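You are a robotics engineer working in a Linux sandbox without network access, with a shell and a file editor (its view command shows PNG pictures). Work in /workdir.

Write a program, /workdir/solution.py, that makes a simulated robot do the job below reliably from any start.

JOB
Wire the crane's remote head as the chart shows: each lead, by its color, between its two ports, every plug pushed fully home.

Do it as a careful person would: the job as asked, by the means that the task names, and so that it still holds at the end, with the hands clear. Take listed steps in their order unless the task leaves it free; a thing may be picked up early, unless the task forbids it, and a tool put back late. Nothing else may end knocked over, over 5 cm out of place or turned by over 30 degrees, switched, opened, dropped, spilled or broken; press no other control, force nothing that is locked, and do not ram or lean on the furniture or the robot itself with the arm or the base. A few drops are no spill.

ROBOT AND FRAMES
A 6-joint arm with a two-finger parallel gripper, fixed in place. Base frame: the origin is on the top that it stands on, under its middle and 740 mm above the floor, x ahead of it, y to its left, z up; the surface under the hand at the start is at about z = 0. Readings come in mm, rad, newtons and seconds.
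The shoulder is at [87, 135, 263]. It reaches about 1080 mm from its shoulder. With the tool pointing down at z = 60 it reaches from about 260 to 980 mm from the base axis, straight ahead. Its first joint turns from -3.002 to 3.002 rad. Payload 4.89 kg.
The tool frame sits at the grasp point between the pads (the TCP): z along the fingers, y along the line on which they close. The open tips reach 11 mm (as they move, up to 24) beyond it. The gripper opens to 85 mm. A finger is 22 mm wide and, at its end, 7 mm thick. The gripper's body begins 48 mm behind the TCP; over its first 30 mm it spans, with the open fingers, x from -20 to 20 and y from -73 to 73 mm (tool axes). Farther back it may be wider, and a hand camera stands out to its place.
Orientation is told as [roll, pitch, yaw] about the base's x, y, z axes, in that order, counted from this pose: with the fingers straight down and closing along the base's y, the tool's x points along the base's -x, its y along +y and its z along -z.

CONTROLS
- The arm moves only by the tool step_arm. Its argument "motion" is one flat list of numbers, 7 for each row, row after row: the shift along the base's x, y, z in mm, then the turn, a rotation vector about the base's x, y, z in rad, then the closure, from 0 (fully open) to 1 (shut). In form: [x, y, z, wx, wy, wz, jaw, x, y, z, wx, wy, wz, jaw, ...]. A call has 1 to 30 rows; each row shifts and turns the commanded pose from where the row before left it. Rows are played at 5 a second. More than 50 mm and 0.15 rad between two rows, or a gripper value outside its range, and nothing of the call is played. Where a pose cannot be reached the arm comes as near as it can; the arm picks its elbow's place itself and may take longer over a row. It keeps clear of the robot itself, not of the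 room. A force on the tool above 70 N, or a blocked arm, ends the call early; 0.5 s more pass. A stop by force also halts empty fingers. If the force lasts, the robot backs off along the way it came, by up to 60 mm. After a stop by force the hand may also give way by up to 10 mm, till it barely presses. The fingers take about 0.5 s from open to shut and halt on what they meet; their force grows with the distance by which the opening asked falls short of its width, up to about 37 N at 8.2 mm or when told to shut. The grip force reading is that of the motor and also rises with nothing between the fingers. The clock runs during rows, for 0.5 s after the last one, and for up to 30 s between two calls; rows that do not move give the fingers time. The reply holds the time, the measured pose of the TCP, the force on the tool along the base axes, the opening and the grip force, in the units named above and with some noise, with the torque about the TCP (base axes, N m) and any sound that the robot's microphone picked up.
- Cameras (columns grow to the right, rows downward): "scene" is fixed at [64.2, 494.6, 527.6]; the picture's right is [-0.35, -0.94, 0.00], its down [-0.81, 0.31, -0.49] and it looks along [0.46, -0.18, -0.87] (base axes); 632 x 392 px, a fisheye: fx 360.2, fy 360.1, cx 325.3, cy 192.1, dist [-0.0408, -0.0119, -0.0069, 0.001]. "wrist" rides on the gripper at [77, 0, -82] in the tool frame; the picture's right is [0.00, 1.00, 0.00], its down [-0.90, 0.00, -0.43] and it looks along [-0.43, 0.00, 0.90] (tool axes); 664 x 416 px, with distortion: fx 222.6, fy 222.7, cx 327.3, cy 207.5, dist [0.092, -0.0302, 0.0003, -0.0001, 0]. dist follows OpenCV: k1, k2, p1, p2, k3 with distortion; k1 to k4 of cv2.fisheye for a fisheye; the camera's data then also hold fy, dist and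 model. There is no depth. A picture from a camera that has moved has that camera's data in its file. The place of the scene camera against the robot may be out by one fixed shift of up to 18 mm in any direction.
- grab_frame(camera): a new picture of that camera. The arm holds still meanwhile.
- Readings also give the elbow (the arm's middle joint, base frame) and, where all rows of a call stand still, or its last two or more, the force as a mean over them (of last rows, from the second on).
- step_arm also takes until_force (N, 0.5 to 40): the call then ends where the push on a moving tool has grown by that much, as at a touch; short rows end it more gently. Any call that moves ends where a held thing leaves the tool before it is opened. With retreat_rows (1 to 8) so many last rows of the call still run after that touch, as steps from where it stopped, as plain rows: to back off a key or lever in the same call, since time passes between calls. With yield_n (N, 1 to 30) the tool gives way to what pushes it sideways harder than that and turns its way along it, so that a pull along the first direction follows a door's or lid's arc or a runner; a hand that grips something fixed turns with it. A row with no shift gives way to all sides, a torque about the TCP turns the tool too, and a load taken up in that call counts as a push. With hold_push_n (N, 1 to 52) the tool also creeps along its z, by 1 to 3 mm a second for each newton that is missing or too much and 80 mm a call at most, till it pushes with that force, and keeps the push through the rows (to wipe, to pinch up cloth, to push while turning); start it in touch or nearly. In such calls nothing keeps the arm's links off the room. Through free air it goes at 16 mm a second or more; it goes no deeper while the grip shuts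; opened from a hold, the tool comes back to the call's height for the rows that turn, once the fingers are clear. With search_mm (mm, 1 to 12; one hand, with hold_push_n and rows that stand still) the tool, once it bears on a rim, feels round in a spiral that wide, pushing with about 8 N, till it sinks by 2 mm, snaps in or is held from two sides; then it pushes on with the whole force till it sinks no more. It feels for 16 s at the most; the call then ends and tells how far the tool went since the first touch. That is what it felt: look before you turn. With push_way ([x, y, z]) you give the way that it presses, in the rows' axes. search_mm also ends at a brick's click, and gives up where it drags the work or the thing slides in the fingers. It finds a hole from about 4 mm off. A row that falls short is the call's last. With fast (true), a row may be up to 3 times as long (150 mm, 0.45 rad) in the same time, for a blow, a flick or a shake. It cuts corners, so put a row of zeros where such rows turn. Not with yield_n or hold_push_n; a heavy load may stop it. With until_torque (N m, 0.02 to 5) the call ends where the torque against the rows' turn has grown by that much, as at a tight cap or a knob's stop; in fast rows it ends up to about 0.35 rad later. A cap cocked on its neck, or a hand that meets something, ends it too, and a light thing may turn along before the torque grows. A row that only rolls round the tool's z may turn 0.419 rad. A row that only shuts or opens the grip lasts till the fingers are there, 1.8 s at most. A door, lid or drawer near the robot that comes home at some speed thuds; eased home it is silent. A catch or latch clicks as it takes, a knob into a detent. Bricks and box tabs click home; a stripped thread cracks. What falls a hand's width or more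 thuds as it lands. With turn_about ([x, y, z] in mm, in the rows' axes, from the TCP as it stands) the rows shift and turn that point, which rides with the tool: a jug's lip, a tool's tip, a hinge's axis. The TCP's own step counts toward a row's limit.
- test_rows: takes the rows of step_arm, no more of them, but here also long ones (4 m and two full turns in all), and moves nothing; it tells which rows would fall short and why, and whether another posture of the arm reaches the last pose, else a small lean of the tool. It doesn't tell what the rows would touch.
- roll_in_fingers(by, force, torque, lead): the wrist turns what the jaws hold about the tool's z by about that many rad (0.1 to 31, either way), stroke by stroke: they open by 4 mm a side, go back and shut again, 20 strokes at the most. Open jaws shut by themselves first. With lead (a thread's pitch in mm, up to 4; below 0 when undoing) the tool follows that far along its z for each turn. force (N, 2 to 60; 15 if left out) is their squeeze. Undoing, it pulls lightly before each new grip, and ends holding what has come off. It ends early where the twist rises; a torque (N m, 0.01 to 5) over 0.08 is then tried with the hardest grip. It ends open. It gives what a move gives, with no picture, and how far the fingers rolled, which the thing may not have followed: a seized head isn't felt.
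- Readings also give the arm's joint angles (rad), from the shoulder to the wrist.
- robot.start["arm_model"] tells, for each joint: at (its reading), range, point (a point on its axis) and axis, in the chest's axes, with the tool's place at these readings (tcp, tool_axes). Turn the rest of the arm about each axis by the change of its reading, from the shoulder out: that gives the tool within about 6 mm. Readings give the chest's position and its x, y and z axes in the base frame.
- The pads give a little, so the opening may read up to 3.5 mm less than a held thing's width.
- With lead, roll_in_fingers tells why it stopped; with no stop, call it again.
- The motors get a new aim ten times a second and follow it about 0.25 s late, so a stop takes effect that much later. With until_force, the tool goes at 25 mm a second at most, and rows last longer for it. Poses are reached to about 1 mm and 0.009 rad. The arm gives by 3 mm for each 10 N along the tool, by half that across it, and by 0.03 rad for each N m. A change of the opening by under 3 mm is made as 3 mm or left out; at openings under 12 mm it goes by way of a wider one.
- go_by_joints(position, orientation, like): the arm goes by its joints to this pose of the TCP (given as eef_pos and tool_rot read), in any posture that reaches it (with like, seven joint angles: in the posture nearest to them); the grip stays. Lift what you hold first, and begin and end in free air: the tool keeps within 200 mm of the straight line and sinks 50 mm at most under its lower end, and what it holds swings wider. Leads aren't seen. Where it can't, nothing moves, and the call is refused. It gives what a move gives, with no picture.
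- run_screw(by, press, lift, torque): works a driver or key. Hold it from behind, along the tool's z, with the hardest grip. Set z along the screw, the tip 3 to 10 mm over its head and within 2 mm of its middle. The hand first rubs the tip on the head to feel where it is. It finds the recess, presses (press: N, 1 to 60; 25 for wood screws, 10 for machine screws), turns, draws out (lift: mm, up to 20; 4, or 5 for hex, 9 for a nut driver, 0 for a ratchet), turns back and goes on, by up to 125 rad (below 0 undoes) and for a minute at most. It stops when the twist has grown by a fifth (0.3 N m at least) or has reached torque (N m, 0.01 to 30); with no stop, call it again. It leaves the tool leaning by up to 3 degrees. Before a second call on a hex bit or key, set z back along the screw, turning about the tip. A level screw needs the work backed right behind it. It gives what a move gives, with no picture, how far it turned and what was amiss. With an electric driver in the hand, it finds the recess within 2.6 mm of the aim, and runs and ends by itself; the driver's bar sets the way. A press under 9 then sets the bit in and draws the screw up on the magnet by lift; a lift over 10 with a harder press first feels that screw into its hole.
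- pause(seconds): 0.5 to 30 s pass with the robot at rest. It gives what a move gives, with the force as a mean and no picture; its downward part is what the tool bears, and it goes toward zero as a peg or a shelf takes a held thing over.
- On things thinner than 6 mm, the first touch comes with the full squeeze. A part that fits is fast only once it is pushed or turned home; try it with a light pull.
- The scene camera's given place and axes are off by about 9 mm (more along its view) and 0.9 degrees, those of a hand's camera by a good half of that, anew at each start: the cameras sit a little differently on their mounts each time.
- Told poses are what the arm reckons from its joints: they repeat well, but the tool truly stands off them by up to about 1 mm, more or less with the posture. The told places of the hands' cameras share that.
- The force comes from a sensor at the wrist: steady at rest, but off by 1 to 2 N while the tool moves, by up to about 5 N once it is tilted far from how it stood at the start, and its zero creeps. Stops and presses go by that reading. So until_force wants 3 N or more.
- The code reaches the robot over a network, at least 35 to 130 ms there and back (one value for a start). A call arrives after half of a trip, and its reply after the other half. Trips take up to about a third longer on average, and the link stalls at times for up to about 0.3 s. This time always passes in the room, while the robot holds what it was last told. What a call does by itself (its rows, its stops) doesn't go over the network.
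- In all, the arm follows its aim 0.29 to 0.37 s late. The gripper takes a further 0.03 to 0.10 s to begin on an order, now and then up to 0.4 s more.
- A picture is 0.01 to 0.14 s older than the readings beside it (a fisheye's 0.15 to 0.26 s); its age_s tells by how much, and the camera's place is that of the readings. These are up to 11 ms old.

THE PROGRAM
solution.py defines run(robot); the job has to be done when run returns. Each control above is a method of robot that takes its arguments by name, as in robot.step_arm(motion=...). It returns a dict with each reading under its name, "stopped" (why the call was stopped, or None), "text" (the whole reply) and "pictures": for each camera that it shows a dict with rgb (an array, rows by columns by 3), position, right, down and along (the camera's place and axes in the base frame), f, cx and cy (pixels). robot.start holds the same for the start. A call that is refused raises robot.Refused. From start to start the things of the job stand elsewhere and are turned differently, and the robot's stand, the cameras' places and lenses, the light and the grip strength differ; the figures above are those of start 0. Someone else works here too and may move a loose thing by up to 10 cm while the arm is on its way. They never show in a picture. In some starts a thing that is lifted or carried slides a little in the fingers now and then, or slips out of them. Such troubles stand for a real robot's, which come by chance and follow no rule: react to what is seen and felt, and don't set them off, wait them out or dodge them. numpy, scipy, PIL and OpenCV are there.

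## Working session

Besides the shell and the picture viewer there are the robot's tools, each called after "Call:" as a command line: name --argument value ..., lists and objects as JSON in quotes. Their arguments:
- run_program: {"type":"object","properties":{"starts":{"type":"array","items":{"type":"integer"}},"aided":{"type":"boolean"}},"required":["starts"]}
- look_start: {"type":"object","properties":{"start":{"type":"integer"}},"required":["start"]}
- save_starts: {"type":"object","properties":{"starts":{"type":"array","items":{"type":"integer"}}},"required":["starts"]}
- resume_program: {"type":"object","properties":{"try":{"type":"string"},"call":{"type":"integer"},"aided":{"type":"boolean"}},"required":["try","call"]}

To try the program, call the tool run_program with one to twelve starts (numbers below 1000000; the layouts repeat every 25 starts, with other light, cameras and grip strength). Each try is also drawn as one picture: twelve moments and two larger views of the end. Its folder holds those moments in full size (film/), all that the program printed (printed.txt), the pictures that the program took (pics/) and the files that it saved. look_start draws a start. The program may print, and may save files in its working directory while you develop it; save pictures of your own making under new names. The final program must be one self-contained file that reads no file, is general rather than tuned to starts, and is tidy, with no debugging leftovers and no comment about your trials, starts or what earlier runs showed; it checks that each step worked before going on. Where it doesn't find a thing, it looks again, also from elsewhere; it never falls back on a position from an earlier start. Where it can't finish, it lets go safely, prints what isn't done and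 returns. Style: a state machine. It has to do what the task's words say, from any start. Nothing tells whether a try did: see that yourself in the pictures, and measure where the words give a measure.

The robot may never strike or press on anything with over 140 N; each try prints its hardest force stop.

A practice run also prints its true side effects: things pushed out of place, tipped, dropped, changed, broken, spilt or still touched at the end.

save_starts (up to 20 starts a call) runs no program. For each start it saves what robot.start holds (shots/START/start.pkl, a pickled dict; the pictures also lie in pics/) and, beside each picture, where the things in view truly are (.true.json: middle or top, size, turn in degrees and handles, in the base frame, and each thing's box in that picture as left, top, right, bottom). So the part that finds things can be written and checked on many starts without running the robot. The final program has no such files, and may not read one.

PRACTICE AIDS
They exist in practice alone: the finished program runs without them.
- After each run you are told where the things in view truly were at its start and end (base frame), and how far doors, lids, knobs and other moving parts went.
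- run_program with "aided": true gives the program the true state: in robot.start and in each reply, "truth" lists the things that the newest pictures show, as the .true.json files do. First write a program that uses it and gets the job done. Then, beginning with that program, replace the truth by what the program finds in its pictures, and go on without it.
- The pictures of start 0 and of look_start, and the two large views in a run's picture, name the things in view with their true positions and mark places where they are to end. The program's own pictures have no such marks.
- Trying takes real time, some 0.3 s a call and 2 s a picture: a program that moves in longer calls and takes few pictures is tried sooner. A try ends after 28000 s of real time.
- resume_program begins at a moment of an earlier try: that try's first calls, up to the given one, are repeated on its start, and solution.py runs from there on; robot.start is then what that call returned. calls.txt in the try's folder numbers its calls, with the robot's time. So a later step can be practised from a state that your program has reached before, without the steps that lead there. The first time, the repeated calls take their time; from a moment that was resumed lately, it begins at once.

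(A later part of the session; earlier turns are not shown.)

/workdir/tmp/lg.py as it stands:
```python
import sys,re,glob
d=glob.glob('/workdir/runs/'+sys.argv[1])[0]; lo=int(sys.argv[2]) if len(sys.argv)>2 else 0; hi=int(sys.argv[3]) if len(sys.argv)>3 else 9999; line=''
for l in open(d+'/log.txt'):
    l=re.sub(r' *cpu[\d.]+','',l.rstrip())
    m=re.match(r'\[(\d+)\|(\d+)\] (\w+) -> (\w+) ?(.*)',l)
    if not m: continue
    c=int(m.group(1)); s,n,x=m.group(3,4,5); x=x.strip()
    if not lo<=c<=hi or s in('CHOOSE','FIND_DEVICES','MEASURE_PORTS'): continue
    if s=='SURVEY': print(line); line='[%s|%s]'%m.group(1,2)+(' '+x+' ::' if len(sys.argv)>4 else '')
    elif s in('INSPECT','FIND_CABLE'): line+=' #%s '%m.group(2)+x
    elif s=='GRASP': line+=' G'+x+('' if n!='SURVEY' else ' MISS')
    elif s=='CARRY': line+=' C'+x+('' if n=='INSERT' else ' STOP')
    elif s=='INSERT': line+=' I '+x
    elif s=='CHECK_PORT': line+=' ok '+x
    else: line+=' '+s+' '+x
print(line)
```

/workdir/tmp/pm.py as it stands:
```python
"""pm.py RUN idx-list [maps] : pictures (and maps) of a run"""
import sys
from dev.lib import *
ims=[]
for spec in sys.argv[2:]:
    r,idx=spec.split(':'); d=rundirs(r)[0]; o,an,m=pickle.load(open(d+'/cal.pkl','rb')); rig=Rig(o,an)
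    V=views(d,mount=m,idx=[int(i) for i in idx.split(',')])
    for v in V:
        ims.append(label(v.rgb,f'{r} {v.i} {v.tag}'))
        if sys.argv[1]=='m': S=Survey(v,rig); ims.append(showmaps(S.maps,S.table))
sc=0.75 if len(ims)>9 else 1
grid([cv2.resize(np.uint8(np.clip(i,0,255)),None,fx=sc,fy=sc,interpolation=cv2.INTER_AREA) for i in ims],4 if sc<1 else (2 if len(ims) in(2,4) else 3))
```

```bash
cd /workdir && tail -4 runs/040_start144/log.txt | cut -c1-300; python tmp/lg.py 040_start139 0 620 v | cut -c1-400; python tmp/lg.py 040_start139 620 1400 | cut -c1-200 | tail -16
```

```text
[412|109] SURVEY -> PRESS_HOME  cpu0.0
[412|109] PRESS_HOME -> CHECK_ALL  cpu0.2
[485|109] CHECK_ALL -> FINISH  cpu0.3
[562|112] FINISH -> END  cpu0.0

[33|16] R(-37,85) R(-63,131) W(-281,51) W(-260,98) G(-5,203) G(22,247) B(-83,170) B(-83,222) :: #20 W(-280,50,7) h66 m0.86 >-390 {L20 r-7 b2 op36 sw-66 f5 c6} Gw21.6 C(0.3,1.0,-0.8) p0 I 10.9:0 9.3:4 7.6:8 7.3:14 srch5.6 5.5:14(-8,-6) 3.4:16(-8,-6) 2.7:22(-9,-4) r-0.5 r-1.0 r-1.1 r-1.1 r-0.7 r-0.9 r-1.1 r-1.3 r-0.8 r-1.1 r-1.0 r-1.3 PUT_DOWN to(-422,84)
[89|25]  :: CHECK_ALL 
[96|28] R(-37,86) R(-63,131) W(-424,86) W(-262,104) G(-5,203) G(22,247) B(-83,171) B(-83,222) :: #32 W(-422,85,7) h-3 m0.92 >-390 {L0 b4 op36 sw3 f0 c25} Gw21.1 C(-0.4,0.1,-0.4) p0 I -0.5:13 ok 
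[136|38] R(-37,86) R(-63,131) W(-262,104) G(-5,203) G(22,247) B(-83,171) B(-82,222) :: #41 W(-261,103,7) h45 m0.90 >-275 {L0 b4 op36 sw-45 f1 c27} Gw21.1 C(-0.7,-0.2,0.1) p0 I -0.1:16 ok 
[175|47] R(-37,86) R(-63,131) G(-5,203) G(23,247) B(-83,171) B(-83,222) :: #51 G(-6,203,7) h-121 m0.91 >aside HIGH {L0 b2 op30 f0 c83} Gw15.2 PARK lane(-282,310)>(-2,310)
[204|55] R(-37,86) R(-63,131) G(-278,233) G(-4,311) B(-83,170) B(-83,222) :: #59 R(-37,85,7) h-60 m0.87 >165 {L0 b4 op28 sw60 f0 c19} Gw13.2 C(-0.2,-0.1,-0.2) p0 I -0.4:12S ok 
[247|65] R(-62,129) G(-279,233) G(-4,311) B(-83,171) B(-83,222) :: #68 R(-62,129,7) h-68 m0.87 >60 {FL-33 b0 op28 sw68 f0 c80} Gw12.8 C(0.2,-0.3,0.1) p0 I 0.6:10S ok 
[284|74] G(-279,233) G(-4,311) B(-83,170) B(-83,222) :: #78 B(-82,222,7) h89 m0.85 >-60 HIGH {FL-33 b4 hi op30 sw-89 f57 c40} Gw15.2 Clane(-240,318)>(-60,103) (1.0,0.1,0.2) p0 I 0.8:11S ok 
[328|84] G(-139,206) G(-6,315) B(-154,253) :: #90 G(-138,205,7) h15 m0.89 >aside HIGH {L0 b2 op30 f0 c54} Gw15.2 PARK lane(-382,310)>(-102,310)
[361|94] G(-101,309) G(-382,346) B(-146,243) :: #102 G(-96,309,9) h99 m0.89 p-5 >aside HIGH {L0 b2 op30 f0 c137} Gw15.2 PARK lane(-234,310)>(46,310)
[398|106] G(53,310) B(-144,244) :: #109 B(-144,241,9) h-57 m0.72 p-6 ERR(6,-7,1) dy91 tp-6 >-215 {FL-33 b0 op30 sw57 f0 c154} Gw14.1 PUT_DOWN to(-169,165) TIP
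[424|113] G(-2,271) G(-239,289) B(-166,160) :: #116 B(-166,160,7) h5 m0.83 ERR(7,-6,-1) dy92 tp-1 >-215 {L0 r7 b4 hi op30 sw-5 f47 c24} Gw14.3 PUT_DOWN to(-166,239) TIP
[450|120] G(-3,271) G(-239,289) B(-169,231) :: #123 B(-167,229,9) h-38 m0.84 p-6 ERR(6,-7,0) dy90 tp-5 >-215 {L0 b4 op30 sw38 f0 c71} Gw14.1 PUT_DOWN to(-226,148) TIP
[478|127] G(-6,270) G(-239,289) B(-243,159) :: #130 B(-243,158,8) h-24 m0.83 p-7 ERR(6,-7,0) dy90 tp-6 >-215 {L0 b4 op30 sw24 f0 c30} Gw14.1 PUT_DOWN to(-147,189) TIP
[505|134] G(-3,269) G(-239,289) B(-142,179) :: #137 B(-142,178,7) h-0 m0.83 ERR(8,-6,-1) dy109 tp0 >-215 {L0 b4 op30 sw0 f0 c40} Gw14.1 PUT_DOWN to(-218,153) TIP
[534|141] G(-7,268) G(-239,289) B(-233,165) :: #144 B(-232,164,9) h-33 m0.84 p-6 ERR(6,-7,0) dy90 tp-5 >-215 {L0 b4 op30 sw33 f0 c32} Gw14.1 PUT_DOWN to(-138,194) TIP
[562|148] G(-2,266) G(-238,288) B(-137,187) :: #151 B(-137,186,7) h-4 m0.82 ERR(8,-7,-1) dy109 tp0 >-215 {L0 b4 op30 sw4 f0 c44} Gw14.1 PUT_DOWN to(-232,155) TIP
[591|155] G(-15,264) G(-239,289) B(-242,156) :: #158 B(-241,154,9) h-20 m0.83 p-6 ERR(6,-6,0) dy90 tp-5 >-215 {L0 b4 op30 sw20 f0 c29} Gw14.1 PUT_DOWN to(-160,213) TIP
[618|162] G(-14,264) G(-239,289) B(-158,209) ::
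[786|204] #207 B(-167,207,7) h-21 m0.83 ERR(12,-3,-1) dy149 tp0 >-215 {L0 b4 op30 sw21 f0 c56} Gw14.1 PUT_DOWN to(-215,142) TIP
[815|211] #215 G(-13,264,7) h132 m0.87 ERR(-1,-0,-1) dy1 tp-3 >0 {L0 b4 op30 sw-132 f0 c117} Gw15.2 C(0.5,-0.1,0.2) p-2 I 6.3:6 5.8:11 4.9:16 4.0:20 r0.8 r0.2 r0.1 r0.0 r0.8 r0.0 r0.1 r0.1 r0.5 r0.1 r
[870|220] CHECK_ALL 
[919|223] #227 G(13,124,10) h65 m0.88 p-8 >0 {L20 b2 op30 sw-65 f0 c3} Gw14.7 C(0.9,0.3,-1.0) p1 I 0.2:13 ok 
[961|233] #236 G(-238,289,7) h-160 m0.88 ERR(-1,0,-0) dy0 tp-3 >-155 {FL-33 r-7 b0 op30 sw160 f0 c13} Gw14.7 C STOP PUT_DOWN to(16,142)
[987|240] #243 Gc(25,138,30) h-8 >aside {FL0 b0 op22 f61 c50} Gw0.0 PUT_DOWN to(-18,152)
[1010|246] #249 G(27,142,13) h-9 m0.83 p-6 ERR(-0,2,-1) dy-18 tp-4 >-155 {L20 b2 op30 sw9 f81 c82} Gw14.1 PUT_DOWN to(-46,243) TIP
[1036|253] #257 G(-82,243,10) h-5 m0.83 p8 ERR(10,6,-3) dy-128 tp9 >-155 {L20 r7 b2 op30 sw5 f73 c162} Gw14.1 PUT_DOWN to(-170,121) TIP
[1067|261] #264 G(-171,123,12) h-7 m0.78 p-15 ERR(0,-5,-1) dy41 tp-12 >-155 {L20 b-1 op30 sw7 f91 c63} Gw14.1 PUT_DOWN to(-82,244) TIP
[1094|268] #271 G(-78,242,10) h-10 m0.83 p8 ERR(10,6,-2) dy-122 tp9 >-155 {L20 b2 hi op30 sw10 f16 c170} Gw14.3 PUT_DOWN to(-125,100) TIP
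[1121|275] #278 G(-126,123,15) h-3 m0.81 p12 ERR(3,6,-0) dy-54 tp12 >-155 {L20 r-13 b6 hi op30 sw3 f64 c68} Gw14.1 PUT_DOWN to(-87,242) TIP
[1148|282] #285 G(-83,249,7) h-23 m0.80 ERR(6,6,-2) dy-89 tp3 >-155 {L20 b6 op30 sw23 f49 c172} Gw14.1 PUT_DOWN to(-164,190) TIP
[1177|289] #292 G(-168,191,7) h-21 m0.84 ERR(1,4,-1) dy-32 tp0 >-155 {L20 b2 op30 sw21 f0 c117} Gw14.1 PUT_DOWN to(-73,221) TIP
[1204|296] #299 G(-73,229,10) h-22 m0.82 p8 ERR(10,6,-1) dy-122 tp9 >-155 {L20 b2 hi op30 sw22 f21 c160} Gw14.1 PUT_DOWN to(-154,171) TIP
[1233|303] #306 G(-161,171,7) h-7 m0.80 ERR(1,3,-1) dy-26 tp0 >-155 {L20 b10 op30 sw7 f11 c108} Gw14.1 PUT_DOWN to(-80,229) TIP
[1260|310] PRESS_HOME  CHECK_ALL  FINISH 
```

```bash
cd /workdir && python tmp/lg.py 040_start145 0 420 v | cut -c1-400;  python tmp/lg.py 040_start142 0 200 v | cut -c1-400
```

```text
[33|16] R(-69,41) R(-48,89) W(-179,55) W(-159,103) G(54,145) G(72,194) B(-183,154) B(-205,204) :: #20 W(-179,55,6) h66 m0.87 >-390 {L20 r-7 b2 op36 sw-66 f1 c3} Gw21.7 C STOP PUT_DOWN 
[58|24] R(-69,41) R(-48,89) W(-208,35) W(-161,104) G(54,146) G(72,195) B(-189,151) B(-204,204) :: #28 B(-188,152,7) h100 m0.83 >aside HIGH {L0 b2 op30 f12 c26} Gw15.2 PARK lane(-181,310)>(99,310)
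[87|32] R(-69,41) R(-48,88) W(-208,35) W(-161,104) G(54,146) G(72,194) B(-176,262) B(101,312) :: #36 W(-208,35,6) h59 m0.85 >-390 {none of 288} #39 W(-160,104,6) h68 m0.90 >-275 HIGH {L0 b4 op36 sw-68 f0 c25} Gw20.8 Clane(-135,332)>(-275,90) (-0.0,0.1,0.9) p0 I 1.4:13 -1.1:13 -3.2:13 -5.9:13 PUT_DOWN to(-356,94)
[139|44] R(-69,41) R(-48,89) W(-364,114) W(99,309) G(54,146) G(72,195) B(-176,262) B(102,311) :: #50 B(-175,261,9) h-49 m0.78 p6 ERR(-2,1,1) dy-3 tp0 >aside HIGH {FL0 b10 op24 f56 c98} Gw13.9 PUT_DOWN to(-240,215) TIP
[171|54] R(-69,41) R(-47,89) W(-363,116) W(-219,348) G(54,146) G(72,195) B(-220,196) :: #59 B(-221,197,7) h-44 m0.80 ERR(15,0,0) dy-180 tp0 >aside HIGH {FL0 b2 op30 f0 c45} Gw15.2 PARK lane(-118,310)>(-398,310) PUT_DOWN to(-221,117)
[203|63] R(-69,41) R(-47,88) W(-317,235) G(54,145) G(72,194) B(-185,185) :: #72 W(-316,235,6) h160 m0.73 p0 ERR(7,4,-4) dy-128 tp0 >-275 {L0 b4 op36 sw-160 f0 c71} Gw13.3 PUT_DOWN to(-259,254) TIP
[241|76] R(-69,41) R(-48,89) W(-185,249) G(54,146) G(72,194) B(-186,185) :: #82 B(-186,185,7) h-16 m0.81 ERR(14,0,0) dy179 tp0 >aside HIGH {FL0 r19 b18 op24 f101 c53} Gw16.1 PARK lane(-102,310)>(-382,310)
[274|86] R(-69,41) R(-48,89) G(54,146) G(72,195) B(-75,272) B(-401,307) :: #94 W(-184,250,6) h160 m0.72 p-0 ERR(8,2,-4) dy-152 tp0 >-390 {L0 b4 op36 sw-160 f0 c80} Gw36.0 MISS
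[302|98] R(-69,41) R(-48,88) G(54,146) G(72,194) B(-75,272) B(-401,307) :: #106 W(-185,250,6) h160 m0.73 p-0 ERR(8,2,-4) dy-152 tp0 >-390 {L20 r-13 b2 op36 sw-160 f0 c6} Gw36.0 MISS
[330|110] R(-69,41) R(-48,89) G(54,146) G(72,194) B(-75,273) B(-402,307) :: #119 W(-184,250,6) h160 m0.73 p-1 ERR(8,2,-4) dy-152 tp0 >-390 {L0 b4 op36 sw-160 f0 c81} Gw35.6 MISS
[360|123] R(-69,41) R(-48,89) G(53,146) G(72,194) B(-75,272) B(-401,307) :: #131 W(-184,250,6) h159 m0.72 p0 ERR(8,2,-4) dy-153 tp0 >-390 {L20 r-13 b2 op36 sw-159 f0 c6} Gw36.0 MISS
[388|135] R(-69,41) R(-48,89) G(54,146) G(72,195) B(-75,273) B(-401,307) :: #143 W(-185,250,6) h160 m0.72 p-0 ERR(8,2,-4) dy-152 tp0 >-390 {L0 b4 op36 sw-160 f0 c80} Gw36.0 MISS
[416|147] R(-69,41) R(-48,89) G(54,146) G(72,195) B(-75,272) B(-402,307) ::

[33|16] R(49,62) R(65,112) W(-125,131) W(-118,183) G(13,181) G(17,233) B(-206,213) B(-227,261) :: #20 R(49,62,7) h-108 m0.88 >165 {FL0 r-7 b4 op28 sw108 f0 c8} Gw13.1 C(-0.2,-0.7,-0.6) p0 I 0.5:10S ok 
[74|26] R(137,28) W(-124,131) W(-117,183) G(14,181) G(18,233) B(-206,212) B(-228,260) :: #29 R(133,30,12) h-26 m0.69 p-5 ERR(2,-2,-3) dy59 tp-28 >60 {none of 480} #32 R(131,30,7) h-24 m0.76 ERR(6,-2,-7) dy61 tp-28 >aside {none of 420} #35 Rc(171,95,30) h-15 >aside {L0 b0 op22 f0 c23} Gw3.2 PUT_DOWN to(136,143)
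[114|38]  :: CHECK_ALL 
[127|41] R(125,33) R(162,37) W(-124,131) W(-117,182) G(14,181) G(17,233) B(-205,213) B(-227,261) :: #46 R(126,32,7) h-18 m0.84 ERR(9,-1,-0) dy-179 tp0 >60 {L20 b2 op22 sw18 f44 c17} Gw12.8 C(9.5,0.1,-0.0) p0 y-180 I 0.4:13S ok 
[171|52] R(137,57) W(-124,131) W(-118,183) G(13,181) G(17,233) B(-206,213) B(-228,261) :: #55 R(138,56,7) h54 m0.85 ERR(10,0,-0) dy-180 tp0 >165 {L20 b2 op28 sw-54 f0 c7} Gw12.8 C(9.8,0.2,0.7) p0 y-180 I 0.7:10S
```

```bash
cd /workdir && python tmp/pm.py p 040_start139:85,107,114,121,135,142,254,269,290; grep -n "heard" runs/040_start139/moves.txt | cut -c1-50,150-330 | head -8;  grep -n "heard" runs/040_start151/moves.txt | sed 's/\[.*\[/[/' | tail -6
```

```text
71:71 INSERT t 124.6 2 {} [254.2, -300.9, 65.2] [-6]', 'heard: snap']
84:84 INSERT t 144.7 6 {} [274.3, -303.4, 65.9] [0
130:130 INSERT t 212.6 3 {} [249.1, -299.7, 58.6]  'heard: snap']
168:168 INSERT t 266.0 3 {} [249.4, -415.1, 59.3] eard: snap']
242:242 INSERT t 416.3 3 {} [250.0, -854.7, 58.4] ]', 'heard: snap']
279:279 INSERT t 470.6 3 {} [259.4, -749.5, 61.5] , 'heard: snap']
323:323 INSERT t 564.1 3 {} [263.7, -630.1, 64.6] heard: snap']
852:852 INSERT t 1543.6 2 {} [250.2, -689.9, 58.4]', 'heard: snap']
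296:296 INSERT t 483.8 3 {} [12.31, -1.8, 0.39]', 'heard: snap']
333:333 INSERT t 536.4 3 {} [11.11, -1.36, 0.69]', 'heard: snap']
379:379 INSERT t 602.5 3 {} [9.88, 0.47, 3.57]', 'heard: snap']
421:421 INSERT t 668.7 2 {} [13.23, -0.57, 1.64]', 'heard: snap']
434:434 INSERT t 688.2 6 {} ['heard: pop']
542:542 INSERT t 870.3 3 {} [12.22, -1.42, -0.63]', 'heard: snap']
```

View /workdir/tmp/g.png

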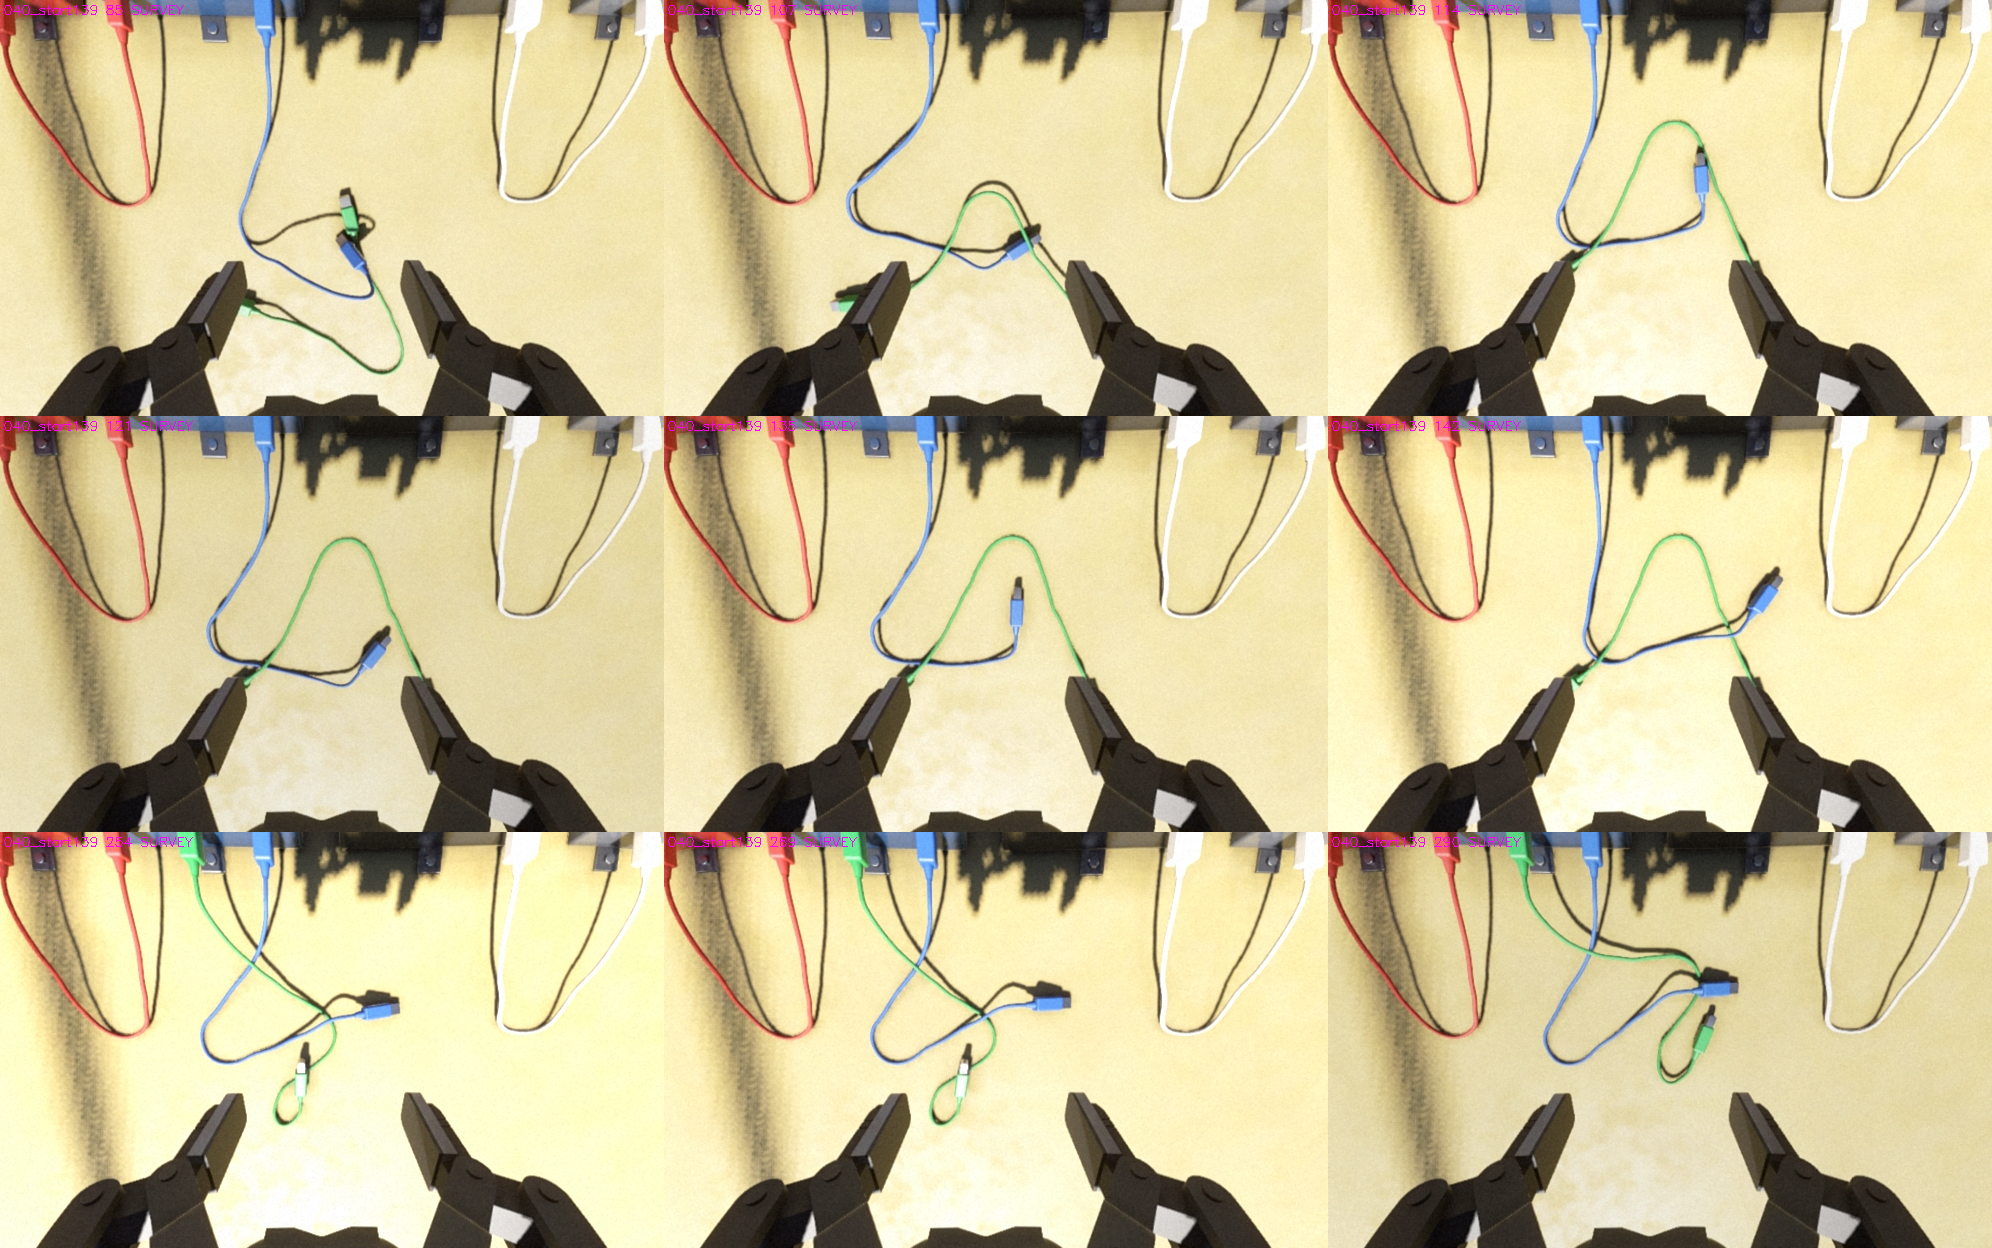

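```bash
cd /workdir && ls && ls dev tmp old && wc -l dev/*.py && cat tmp/build.sh && cat tmp/sol_drive.py
```

```text
dev
old
pics
runs
shots
solution.py
start0
tmp
dev:
__pycache__
drive.py
lib.py
p1_base.py
p2_arm.py
p3_rig.py
p4_ports.py
p5_plugs.py
p6_hand.py
p7_job.py
xa.py
xb.py

old:
dev038
dev_v2
sol_034.py

tmp:
a1.py
a2.py
a3.py
a4.py
a5.py
a6.py
a7.py
a8.py
a9.py
b1.py
b2.py
b3.py
b4.py
b5.py
b6.py
b7.py
build.sh
c1.py
c2.py
c3.py
c4.py
c9.py
cal.pkl
cal0.npy
cam.py
cs.npy
cs.py
cs2.py
d1.py
d2.py
d3.py
dep.py
ed.py
fl.py
fl2.py
fr.py
g.png
g1.png
g2.png
grid.py
lay.py
lg.py
m0.png
m1.png
m2.png
m3.png
m4.png
mont.py
mont2.py
mos.py
plan.py
pm.py
se.py
seat.py
sol_drive.py
sol_roll.py
sv.py
t1.py
t2.py
t3.py
t4.py
t5.py
tr.py
tr2.py
trace_proto.py
v.py
wv.py
   93 dev/drive.py
   70 dev/lib.py
  111 dev/p1_base.py
  123 dev/p2_arm.py
   67 dev/p3_rig.py
  104 dev/p4_ports.py
  312 dev/p5_plugs.py
  191 dev/p6_hand.py
  680 dev/p7_job.py
   33 dev/xa.py
   47 dev/xb.py
 1831 total
cd /workdir && cat dev/p[0-9]*.py > solution.py && python -c "import ast;ast.parse(open('solution.py').read())" && wc -l solution.py && awk 'length>122{print FILENAME": "FNR": "length}' solution.py
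import sys; sys.path.insert(0,"/workdir")
from dev.drive import *
def run(robot):
    drive(robot,maxsteps=220)
```

```bash
cd /workdir && cat dev/p1*.py dev/p2*.py dev/p3*.py
```

```text
"""Wires the crane's remote head: four leads, eight plugs, each pushed home in its port.

Lengths are in mm and angles in rad. The rig frame has its origin on the table under the middle
of the controller's front, u along the row of devices toward the battery, v out of the fronts.
"""
from collections import Counter
from dataclasses import dataclass, replace
from enum import Enum, auto
from functools import cache
from itertools import product

import cv2
import numpy as np
from scipy.ndimage import distance_transform_edt
from scipy.optimize import least_squares
from scipy.spatial.transform import Rotation

UP = np.array([0.0, 0.0, 1.0])
TOOL_DOWN = np.diag([-1.0, 1.0, -1.0])
FULL_OPENING = 85.0
SHOULDER = np.array([60.0, 0.0, 263.0])
UPPER_ARM, FOREARM, WRIST_OFFSET = 425.0, 392.0, 134.0
CAMERA_PLACE = np.array([77.0, 0.0, -82.0])
CAMERA_AXES = np.array([[0.0, -0.9026, -0.4305], [1.0, 0.0, 0.0], [0.0, -0.4305, 0.9026]])


def wrap(angle):
    return (angle + np.pi) % (2 * np.pi) - np.pi


def heading(angle):
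    return np.array([np.cos(angle), np.sin(angle), 0.0])


def turned(yaw, lean=0.0, roll=0.0):
    """Axes whose x points along yaw, raised by lean, and rolled about itself."""
    return Rotation.from_euler("ZYX", [yaw, -lean, roll]).as_matrix()


def ramp(value, low, high):
    return np.clip((value - low) / (high - low), 0.0, 1.0)


def finger_reach(opening):
    """How far the fingertips stand beyond the TCP."""
    return np.interp(opening, [0, 20, 40, 60, 75, 85], [24.0, 23.9, 22.6, 19.5, 15.2, 11.0])


# ---------------------------------------------------------------- camera


class View:
    """A wrist picture with the camera's pose, reckoned from the tool and the mount's error."""

    def __init__(self, picture, tcp, opening, mount):
        self.rgb = picture["rgb"]
        self.tcp = np.array(tcp, float)
        self.opening = opening
        self.mount = mount
        told = np.array([picture["right"], picture["down"], picture["along"]]).T
        self.tool = Rotation.from_matrix(told @ CAMERA_AXES.T).as_matrix()
        self.focal = np.array([picture["f"], picture["fy"]])
        self.middle = np.array([picture["cx"], picture["cy"]])
        self.dist = np.array(picture["dist"], float)

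    @property
    def place(self):
        return self.tcp + self.tool @ (CAMERA_PLACE + self.mount[:3])

    @property
    def camera_axes(self):
        return CAMERA_AXES @ cv2.Rodrigues(self.mount[3:])[0]

    def project_tool(self, points):
        """Pixels of points in the tool frame; those outside the lens's field go to (-99, -99)."""
        local = (points - CAMERA_PLACE - self.mount[:3]) @ self.camera_axes
        depth = np.maximum(local[..., 2], 1e-3)
        x, y = local[..., 0] / depth, local[..., 1] / depth
        square = x * x + y * y
        k1, k2, p1, p2, k3 = self.dist
        gain = 1 + square * (k1 + square * (k2 + square * k3))
        pixels = np.stack([x * gain + 2 * p1 * x * y + p2 * (square + 2 * x * x),
                           y * gain + 2 * p2 * x * y + p1 * (square + 2 * y * y)], -1)
        return np.where((square < 3.0)[..., None], pixels * self.focal + self.middle, -99.0)

    def project(self, points):
        return self.project_tool((points - self.tcp) @ self.tool)

    def rays(self, pixels):
        """Directions in the base frame of a grid of pixels."""
        lens = np.array([[self.focal[0], 0, self.middle[0]], [0, self.focal[1], self.middle[1]], [0, 0, 1]])
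        flat = cv2.undistortPoints(np.float64(pixels).reshape(-1, 1, 2), lens, self.dist).reshape(pixels.shape)
        return np.concatenate([flat, np.ones_like(flat[..., :1])], -1) @ (self.tool @ self.camera_axes).T

    def clear(self):
        """1 where the picture shows the room, 0 where the gripper may be in the way."""
        mask = np.ones(self.rgb.shape[:2], np.float32)
        outline = np.array([[-5, -6], [22, -6], [38, 10], [66, 48], [104, 56], [170, 84], [340, 165], [340, 250],
                            [self.opening / 2.5 - 14, 250], [-6, 55]])
        for side in (-1, 1):
            tip = self.project_tool(np.array([11, side * self.opening / 2, finger_reach(self.opening)]))
            cv2.fillPoly(mask, [np.int32(tip + outline * [side, 1])], 0)
        mask[-40:] = 0
        return mask


def sample(image, pixels, border=0.0):
    """The image's values at a row or a grid of pixels, interpolated."""
    grid = np.float32(pixels).reshape(-1, pixels.shape[-2], 2)
    values = cv2.remap(image, grid, None, cv2.INTER_LINEAR, borderValue=(border,) * 3)
    return values.reshape(pixels.shape[:-1] + image.shape[2:])


# ---------------------------------------------------------------- arm


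class Arm:
    """Moves the tool by place and (yaw, lean, roll), with the yaw counted without wrapping."""

    def __init__(self, robot):
        self.robot = robot
        self.reading = robot.start
        self.mount = np.zeros(6)
        self.closure = 1 - self.opening / FULL_OPENING
        self.aim = self.place
        self.aim_axes = self.axes
        self.angles = self.measured_angles()
        self.heard_pop = False

    @property
    def place(self):
        return np.array(self.reading["eef_pos"], float)

    @property
    def axes(self):
        return Rotation.from_euler("xyz", self.reading["tool_rot"]).as_matrix()

    @property
    def opening(self):
        return self.reading["grip_width"]

    @property
    def force(self):
        return np.array(self.reading["contact_force"], float)

    def measured_angles(self):
        first, *_, last = self.reading["joint angles"]
        yaw, dip, roll = Rotation.from_matrix(self.axes).as_euler("ZYX")
        return np.array([first - last + wrap(yaw - first + last), -dip, roll])

    @staticmethod
    def free_yaw(place):
        """The yaw at which the last joint is in the middle of its range, with the tool at place."""
        x, y, _ = place - SHOULDER
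        return np.arctan2(y, x) - np.arcsin(min(1.0, WRIST_OFFSET / np.hypot(x, y)))

    @staticmethod
    def yaw_near(yaw, place):
        middle = Arm.free_yaw(place)
        return middle + wrap(yaw - middle)

    def motion(self, rows):
        return np.c_[rows, np.full(len(rows), np.clip(self.closure, 0, 1))].ravel().tolist()

    def play(self, rows, **options):
        """Plays rows of shift and turn, and keeps track of the commanded pose; False if they were cut short."""
        rows = np.array(rows, float).reshape(-1, 6)
        self.reading = self.robot.step_arm(motion=self.motion(rows), **options)
        self.heard_pop |= self.tells("pop")
        begin = self.aim
        for row in rows:
            self.aim = self.aim + row[:3]
            self.aim_axes = Rotation.from_rotvec(row[3:]).as_matrix() @ self.aim_axes
        stopped = self.reading["stopped"] or "out of reach" * self.tells("out of reach")
        way = self.aim - begin
        if "row's line" in stopped and way.any():
            self.aim = begin + way * np.dot(self.place - begin, way) / np.dot(way, way)
        lag = self.place - self.aim
        twist = Rotation.from_matrix(self.axes @ self.aim_axes.T).as_rotvec()
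        share = 0.0
        if way.any() and np.linalg.norm(self.force) < 3:
            share = 0.25 if np.linalg.norm(lag) < 4 else 1.0
        if stopped and ("row's line" not in stopped or np.linalg.norm(lag) > 3 or rows[:, 3:].any()):
            share = 1.0
        self.aim = self.aim + share * lag
        self.aim_axes = Rotation.from_rotvec(share * twist).as_matrix() @ self.aim_axes
        return not stopped

    def tells(self, words):
        return words in self.reading["text"]

    @staticmethod
    def waypoints(start, goal, step, turn):
        """Poses (place and angles in one row) that lead evenly from start to goal."""
        way = goal - start
        count = int(max(np.linalg.norm(way[:3]) / step, np.abs(way[3:]).sum() / turn)) + 1
        return np.linspace(start, goal, count + 1)[1:]

    def rows_through(self, poses, most_turn):
        rows, at, axes = [], self.aim, self.aim_axes
        for pose in poses:
            spin = Rotation.from_matrix(turned(*pose[3:]) @ axes.T).as_rotvec()
            spin *= min(1.0, most_turn / max(np.linalg.norm(spin), 1e-9))
            rows.append(np.r_[pose[:3] - at, spin])
            at, axes = pose[:3], Rotation.from_rotvec(spin).as_matrix() @ axes
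        return rows

    def reaches(self, *poses):
        """Whether the arm could go through these pairs of place and angles."""
        stops = [np.r_[self.aim, self.angles]] + [np.concatenate(pose) for pose in poses]
        poses = np.concatenate([self.waypoints(start, goal, 400, 0.7) for start, goal in zip(stops, stops[1:])])
        return "fall short" not in self.robot.test_rows(motion=self.motion(self.rows_through(poses, 1.0)))["text"]

    def move(self, place, angles=None, step=40.0, turn=0.13, **options):
        """Goes straight to a pose; False if the move was cut short."""
        angles = self.angles if angles is None else np.pad(np.float64(angles), (0, 3 - len(angles)))
        poses = self.waypoints(np.r_[self.aim, self.angles], np.r_[place, angles], step, turn)
        for done in range(0, len(poses), 28):
            if not self.play(self.rows_through(poses[done:done + 28], 0.149) + [np.zeros(6)], **options):
                self.angles = self.measured_angles()
                return False
        self.angles = angles
        return True

    def shift(self, offset, **options):
        return self.move(self.aim + offset, **options)

    def set_opening(self, opening):
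        self.closure = 1 - opening / FULL_OPENING
        self.play(np.zeros((2, 6)))

    def look(self):
        picture = self.robot.grab_frame(camera="wrist")["pictures"]["wrist"]
        return View(picture, self.place, self.opening, self.mount)


# ---------------------------------------------------------------- the row of devices

DEVICE_TOP = 76.0
DEVICE_DEPTH = 118.0
SCREW_TABS = np.array([165.0, 0.0, -215.0, -390.0])


@dataclass
class Rig:
    origin: np.ndarray
    angle: float

    def point(self, u, v, z=0.0):
        u, v, z = (np.asarray(a, float)[..., None] for a in np.broadcast_arrays(u, v, z))
        return self.origin + u * heading(self.angle) + v * heading(self.angle + np.pi / 2) + z * UP

    def local(self, points):
        return (points - self.origin) @ turned(self.angle)

    @property
    def inward(self):
        """The yaw of a plug that points into a port."""
        return self.angle - np.pi / 2


def tints(rgb):
    """How red, green, blue and yellow each pixel is, whatever its brightness."""
    red, green, blue = cv2.split(cv2.GaussianBlur(np.float32(rgb), (0, 0), 0.6))
    total = red + green + blue + 20
    return {"red": (red - np.maximum(green, blue)) / total,
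            "green": (green - np.maximum(red, blue)) / total,
            "blue": (blue - (2 * red + green) / 3) / total,
            "yellow": (np.minimum(red, green) - blue) / total}


def find_rig(views):
    """Finds the footprints of the red battery and the blue controller; gives the rig and how well it fits."""
    cell, reach = 5.0, 50
    x, y = np.meshgrid(np.arange(-400, 1150, cell), np.arange(-1150, 1150, cell))
    grid = np.stack([x, y, np.zeros_like(x)], -1)
    layers = {"red": [], "blue": []}
    for view in views:
        tint, clear = tints(view.rgb), view.clear()
        foot, top = (view.project(grid + height * UP) for height in (6, DEVICE_TOP - 4))
        for name, levels in (("red", (0.08, 0.14)), ("blue", (0.015, 0.05))):
            coloured = ramp(tint[name], *levels) * clear
            table = ramp(tint["yellow"], 0.04, 0.08) * clear * (1 - coloured)
            layers[name].append(sample(coloured, top) * (1 - sample(table, foot)))
    agreed = {name: np.sort(layer, 0)[-2] for name, layer in layers.items()}
    offsets = np.stack(np.meshgrid(*[np.arange(-reach, reach + 1) * cell] * 2), -1)
    best = (0.0, None)
    for angle in np.radians(np.arange(-180, 180, 4)):
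        u, v = np.moveaxis(offsets @ turned(angle)[:2, :2], -1, 0)
        scores = []
        for name, middle, half in (("red", 140, 42), ("blue", -25, 89)):
            outside = np.maximum(np.abs(u - middle) - half, np.abs(v) - DEVICE_DEPTH / 2)
            top, rim = outside < 0, (outside >= 0) & (outside < 35)
            kernel = np.float32(top / top.sum() - rim / rim.sum())
            scores.append(cv2.filter2D(agreed[name], -1, kernel, borderType=cv2.BORDER_CONSTANT))
        score = np.minimum(*scores) + 0.5 * np.maximum(*scores) * (np.minimum(*scores) > 0.1)
        at = np.unravel_index(score.argmax(), score.shape)
        if score[at] > best[0]:
            origin = Rig(grid[at], angle).point(-25, DEVICE_DEPTH / 2)
            best = (score[at], Rig(origin, angle))
    return best[1], best[0]
```

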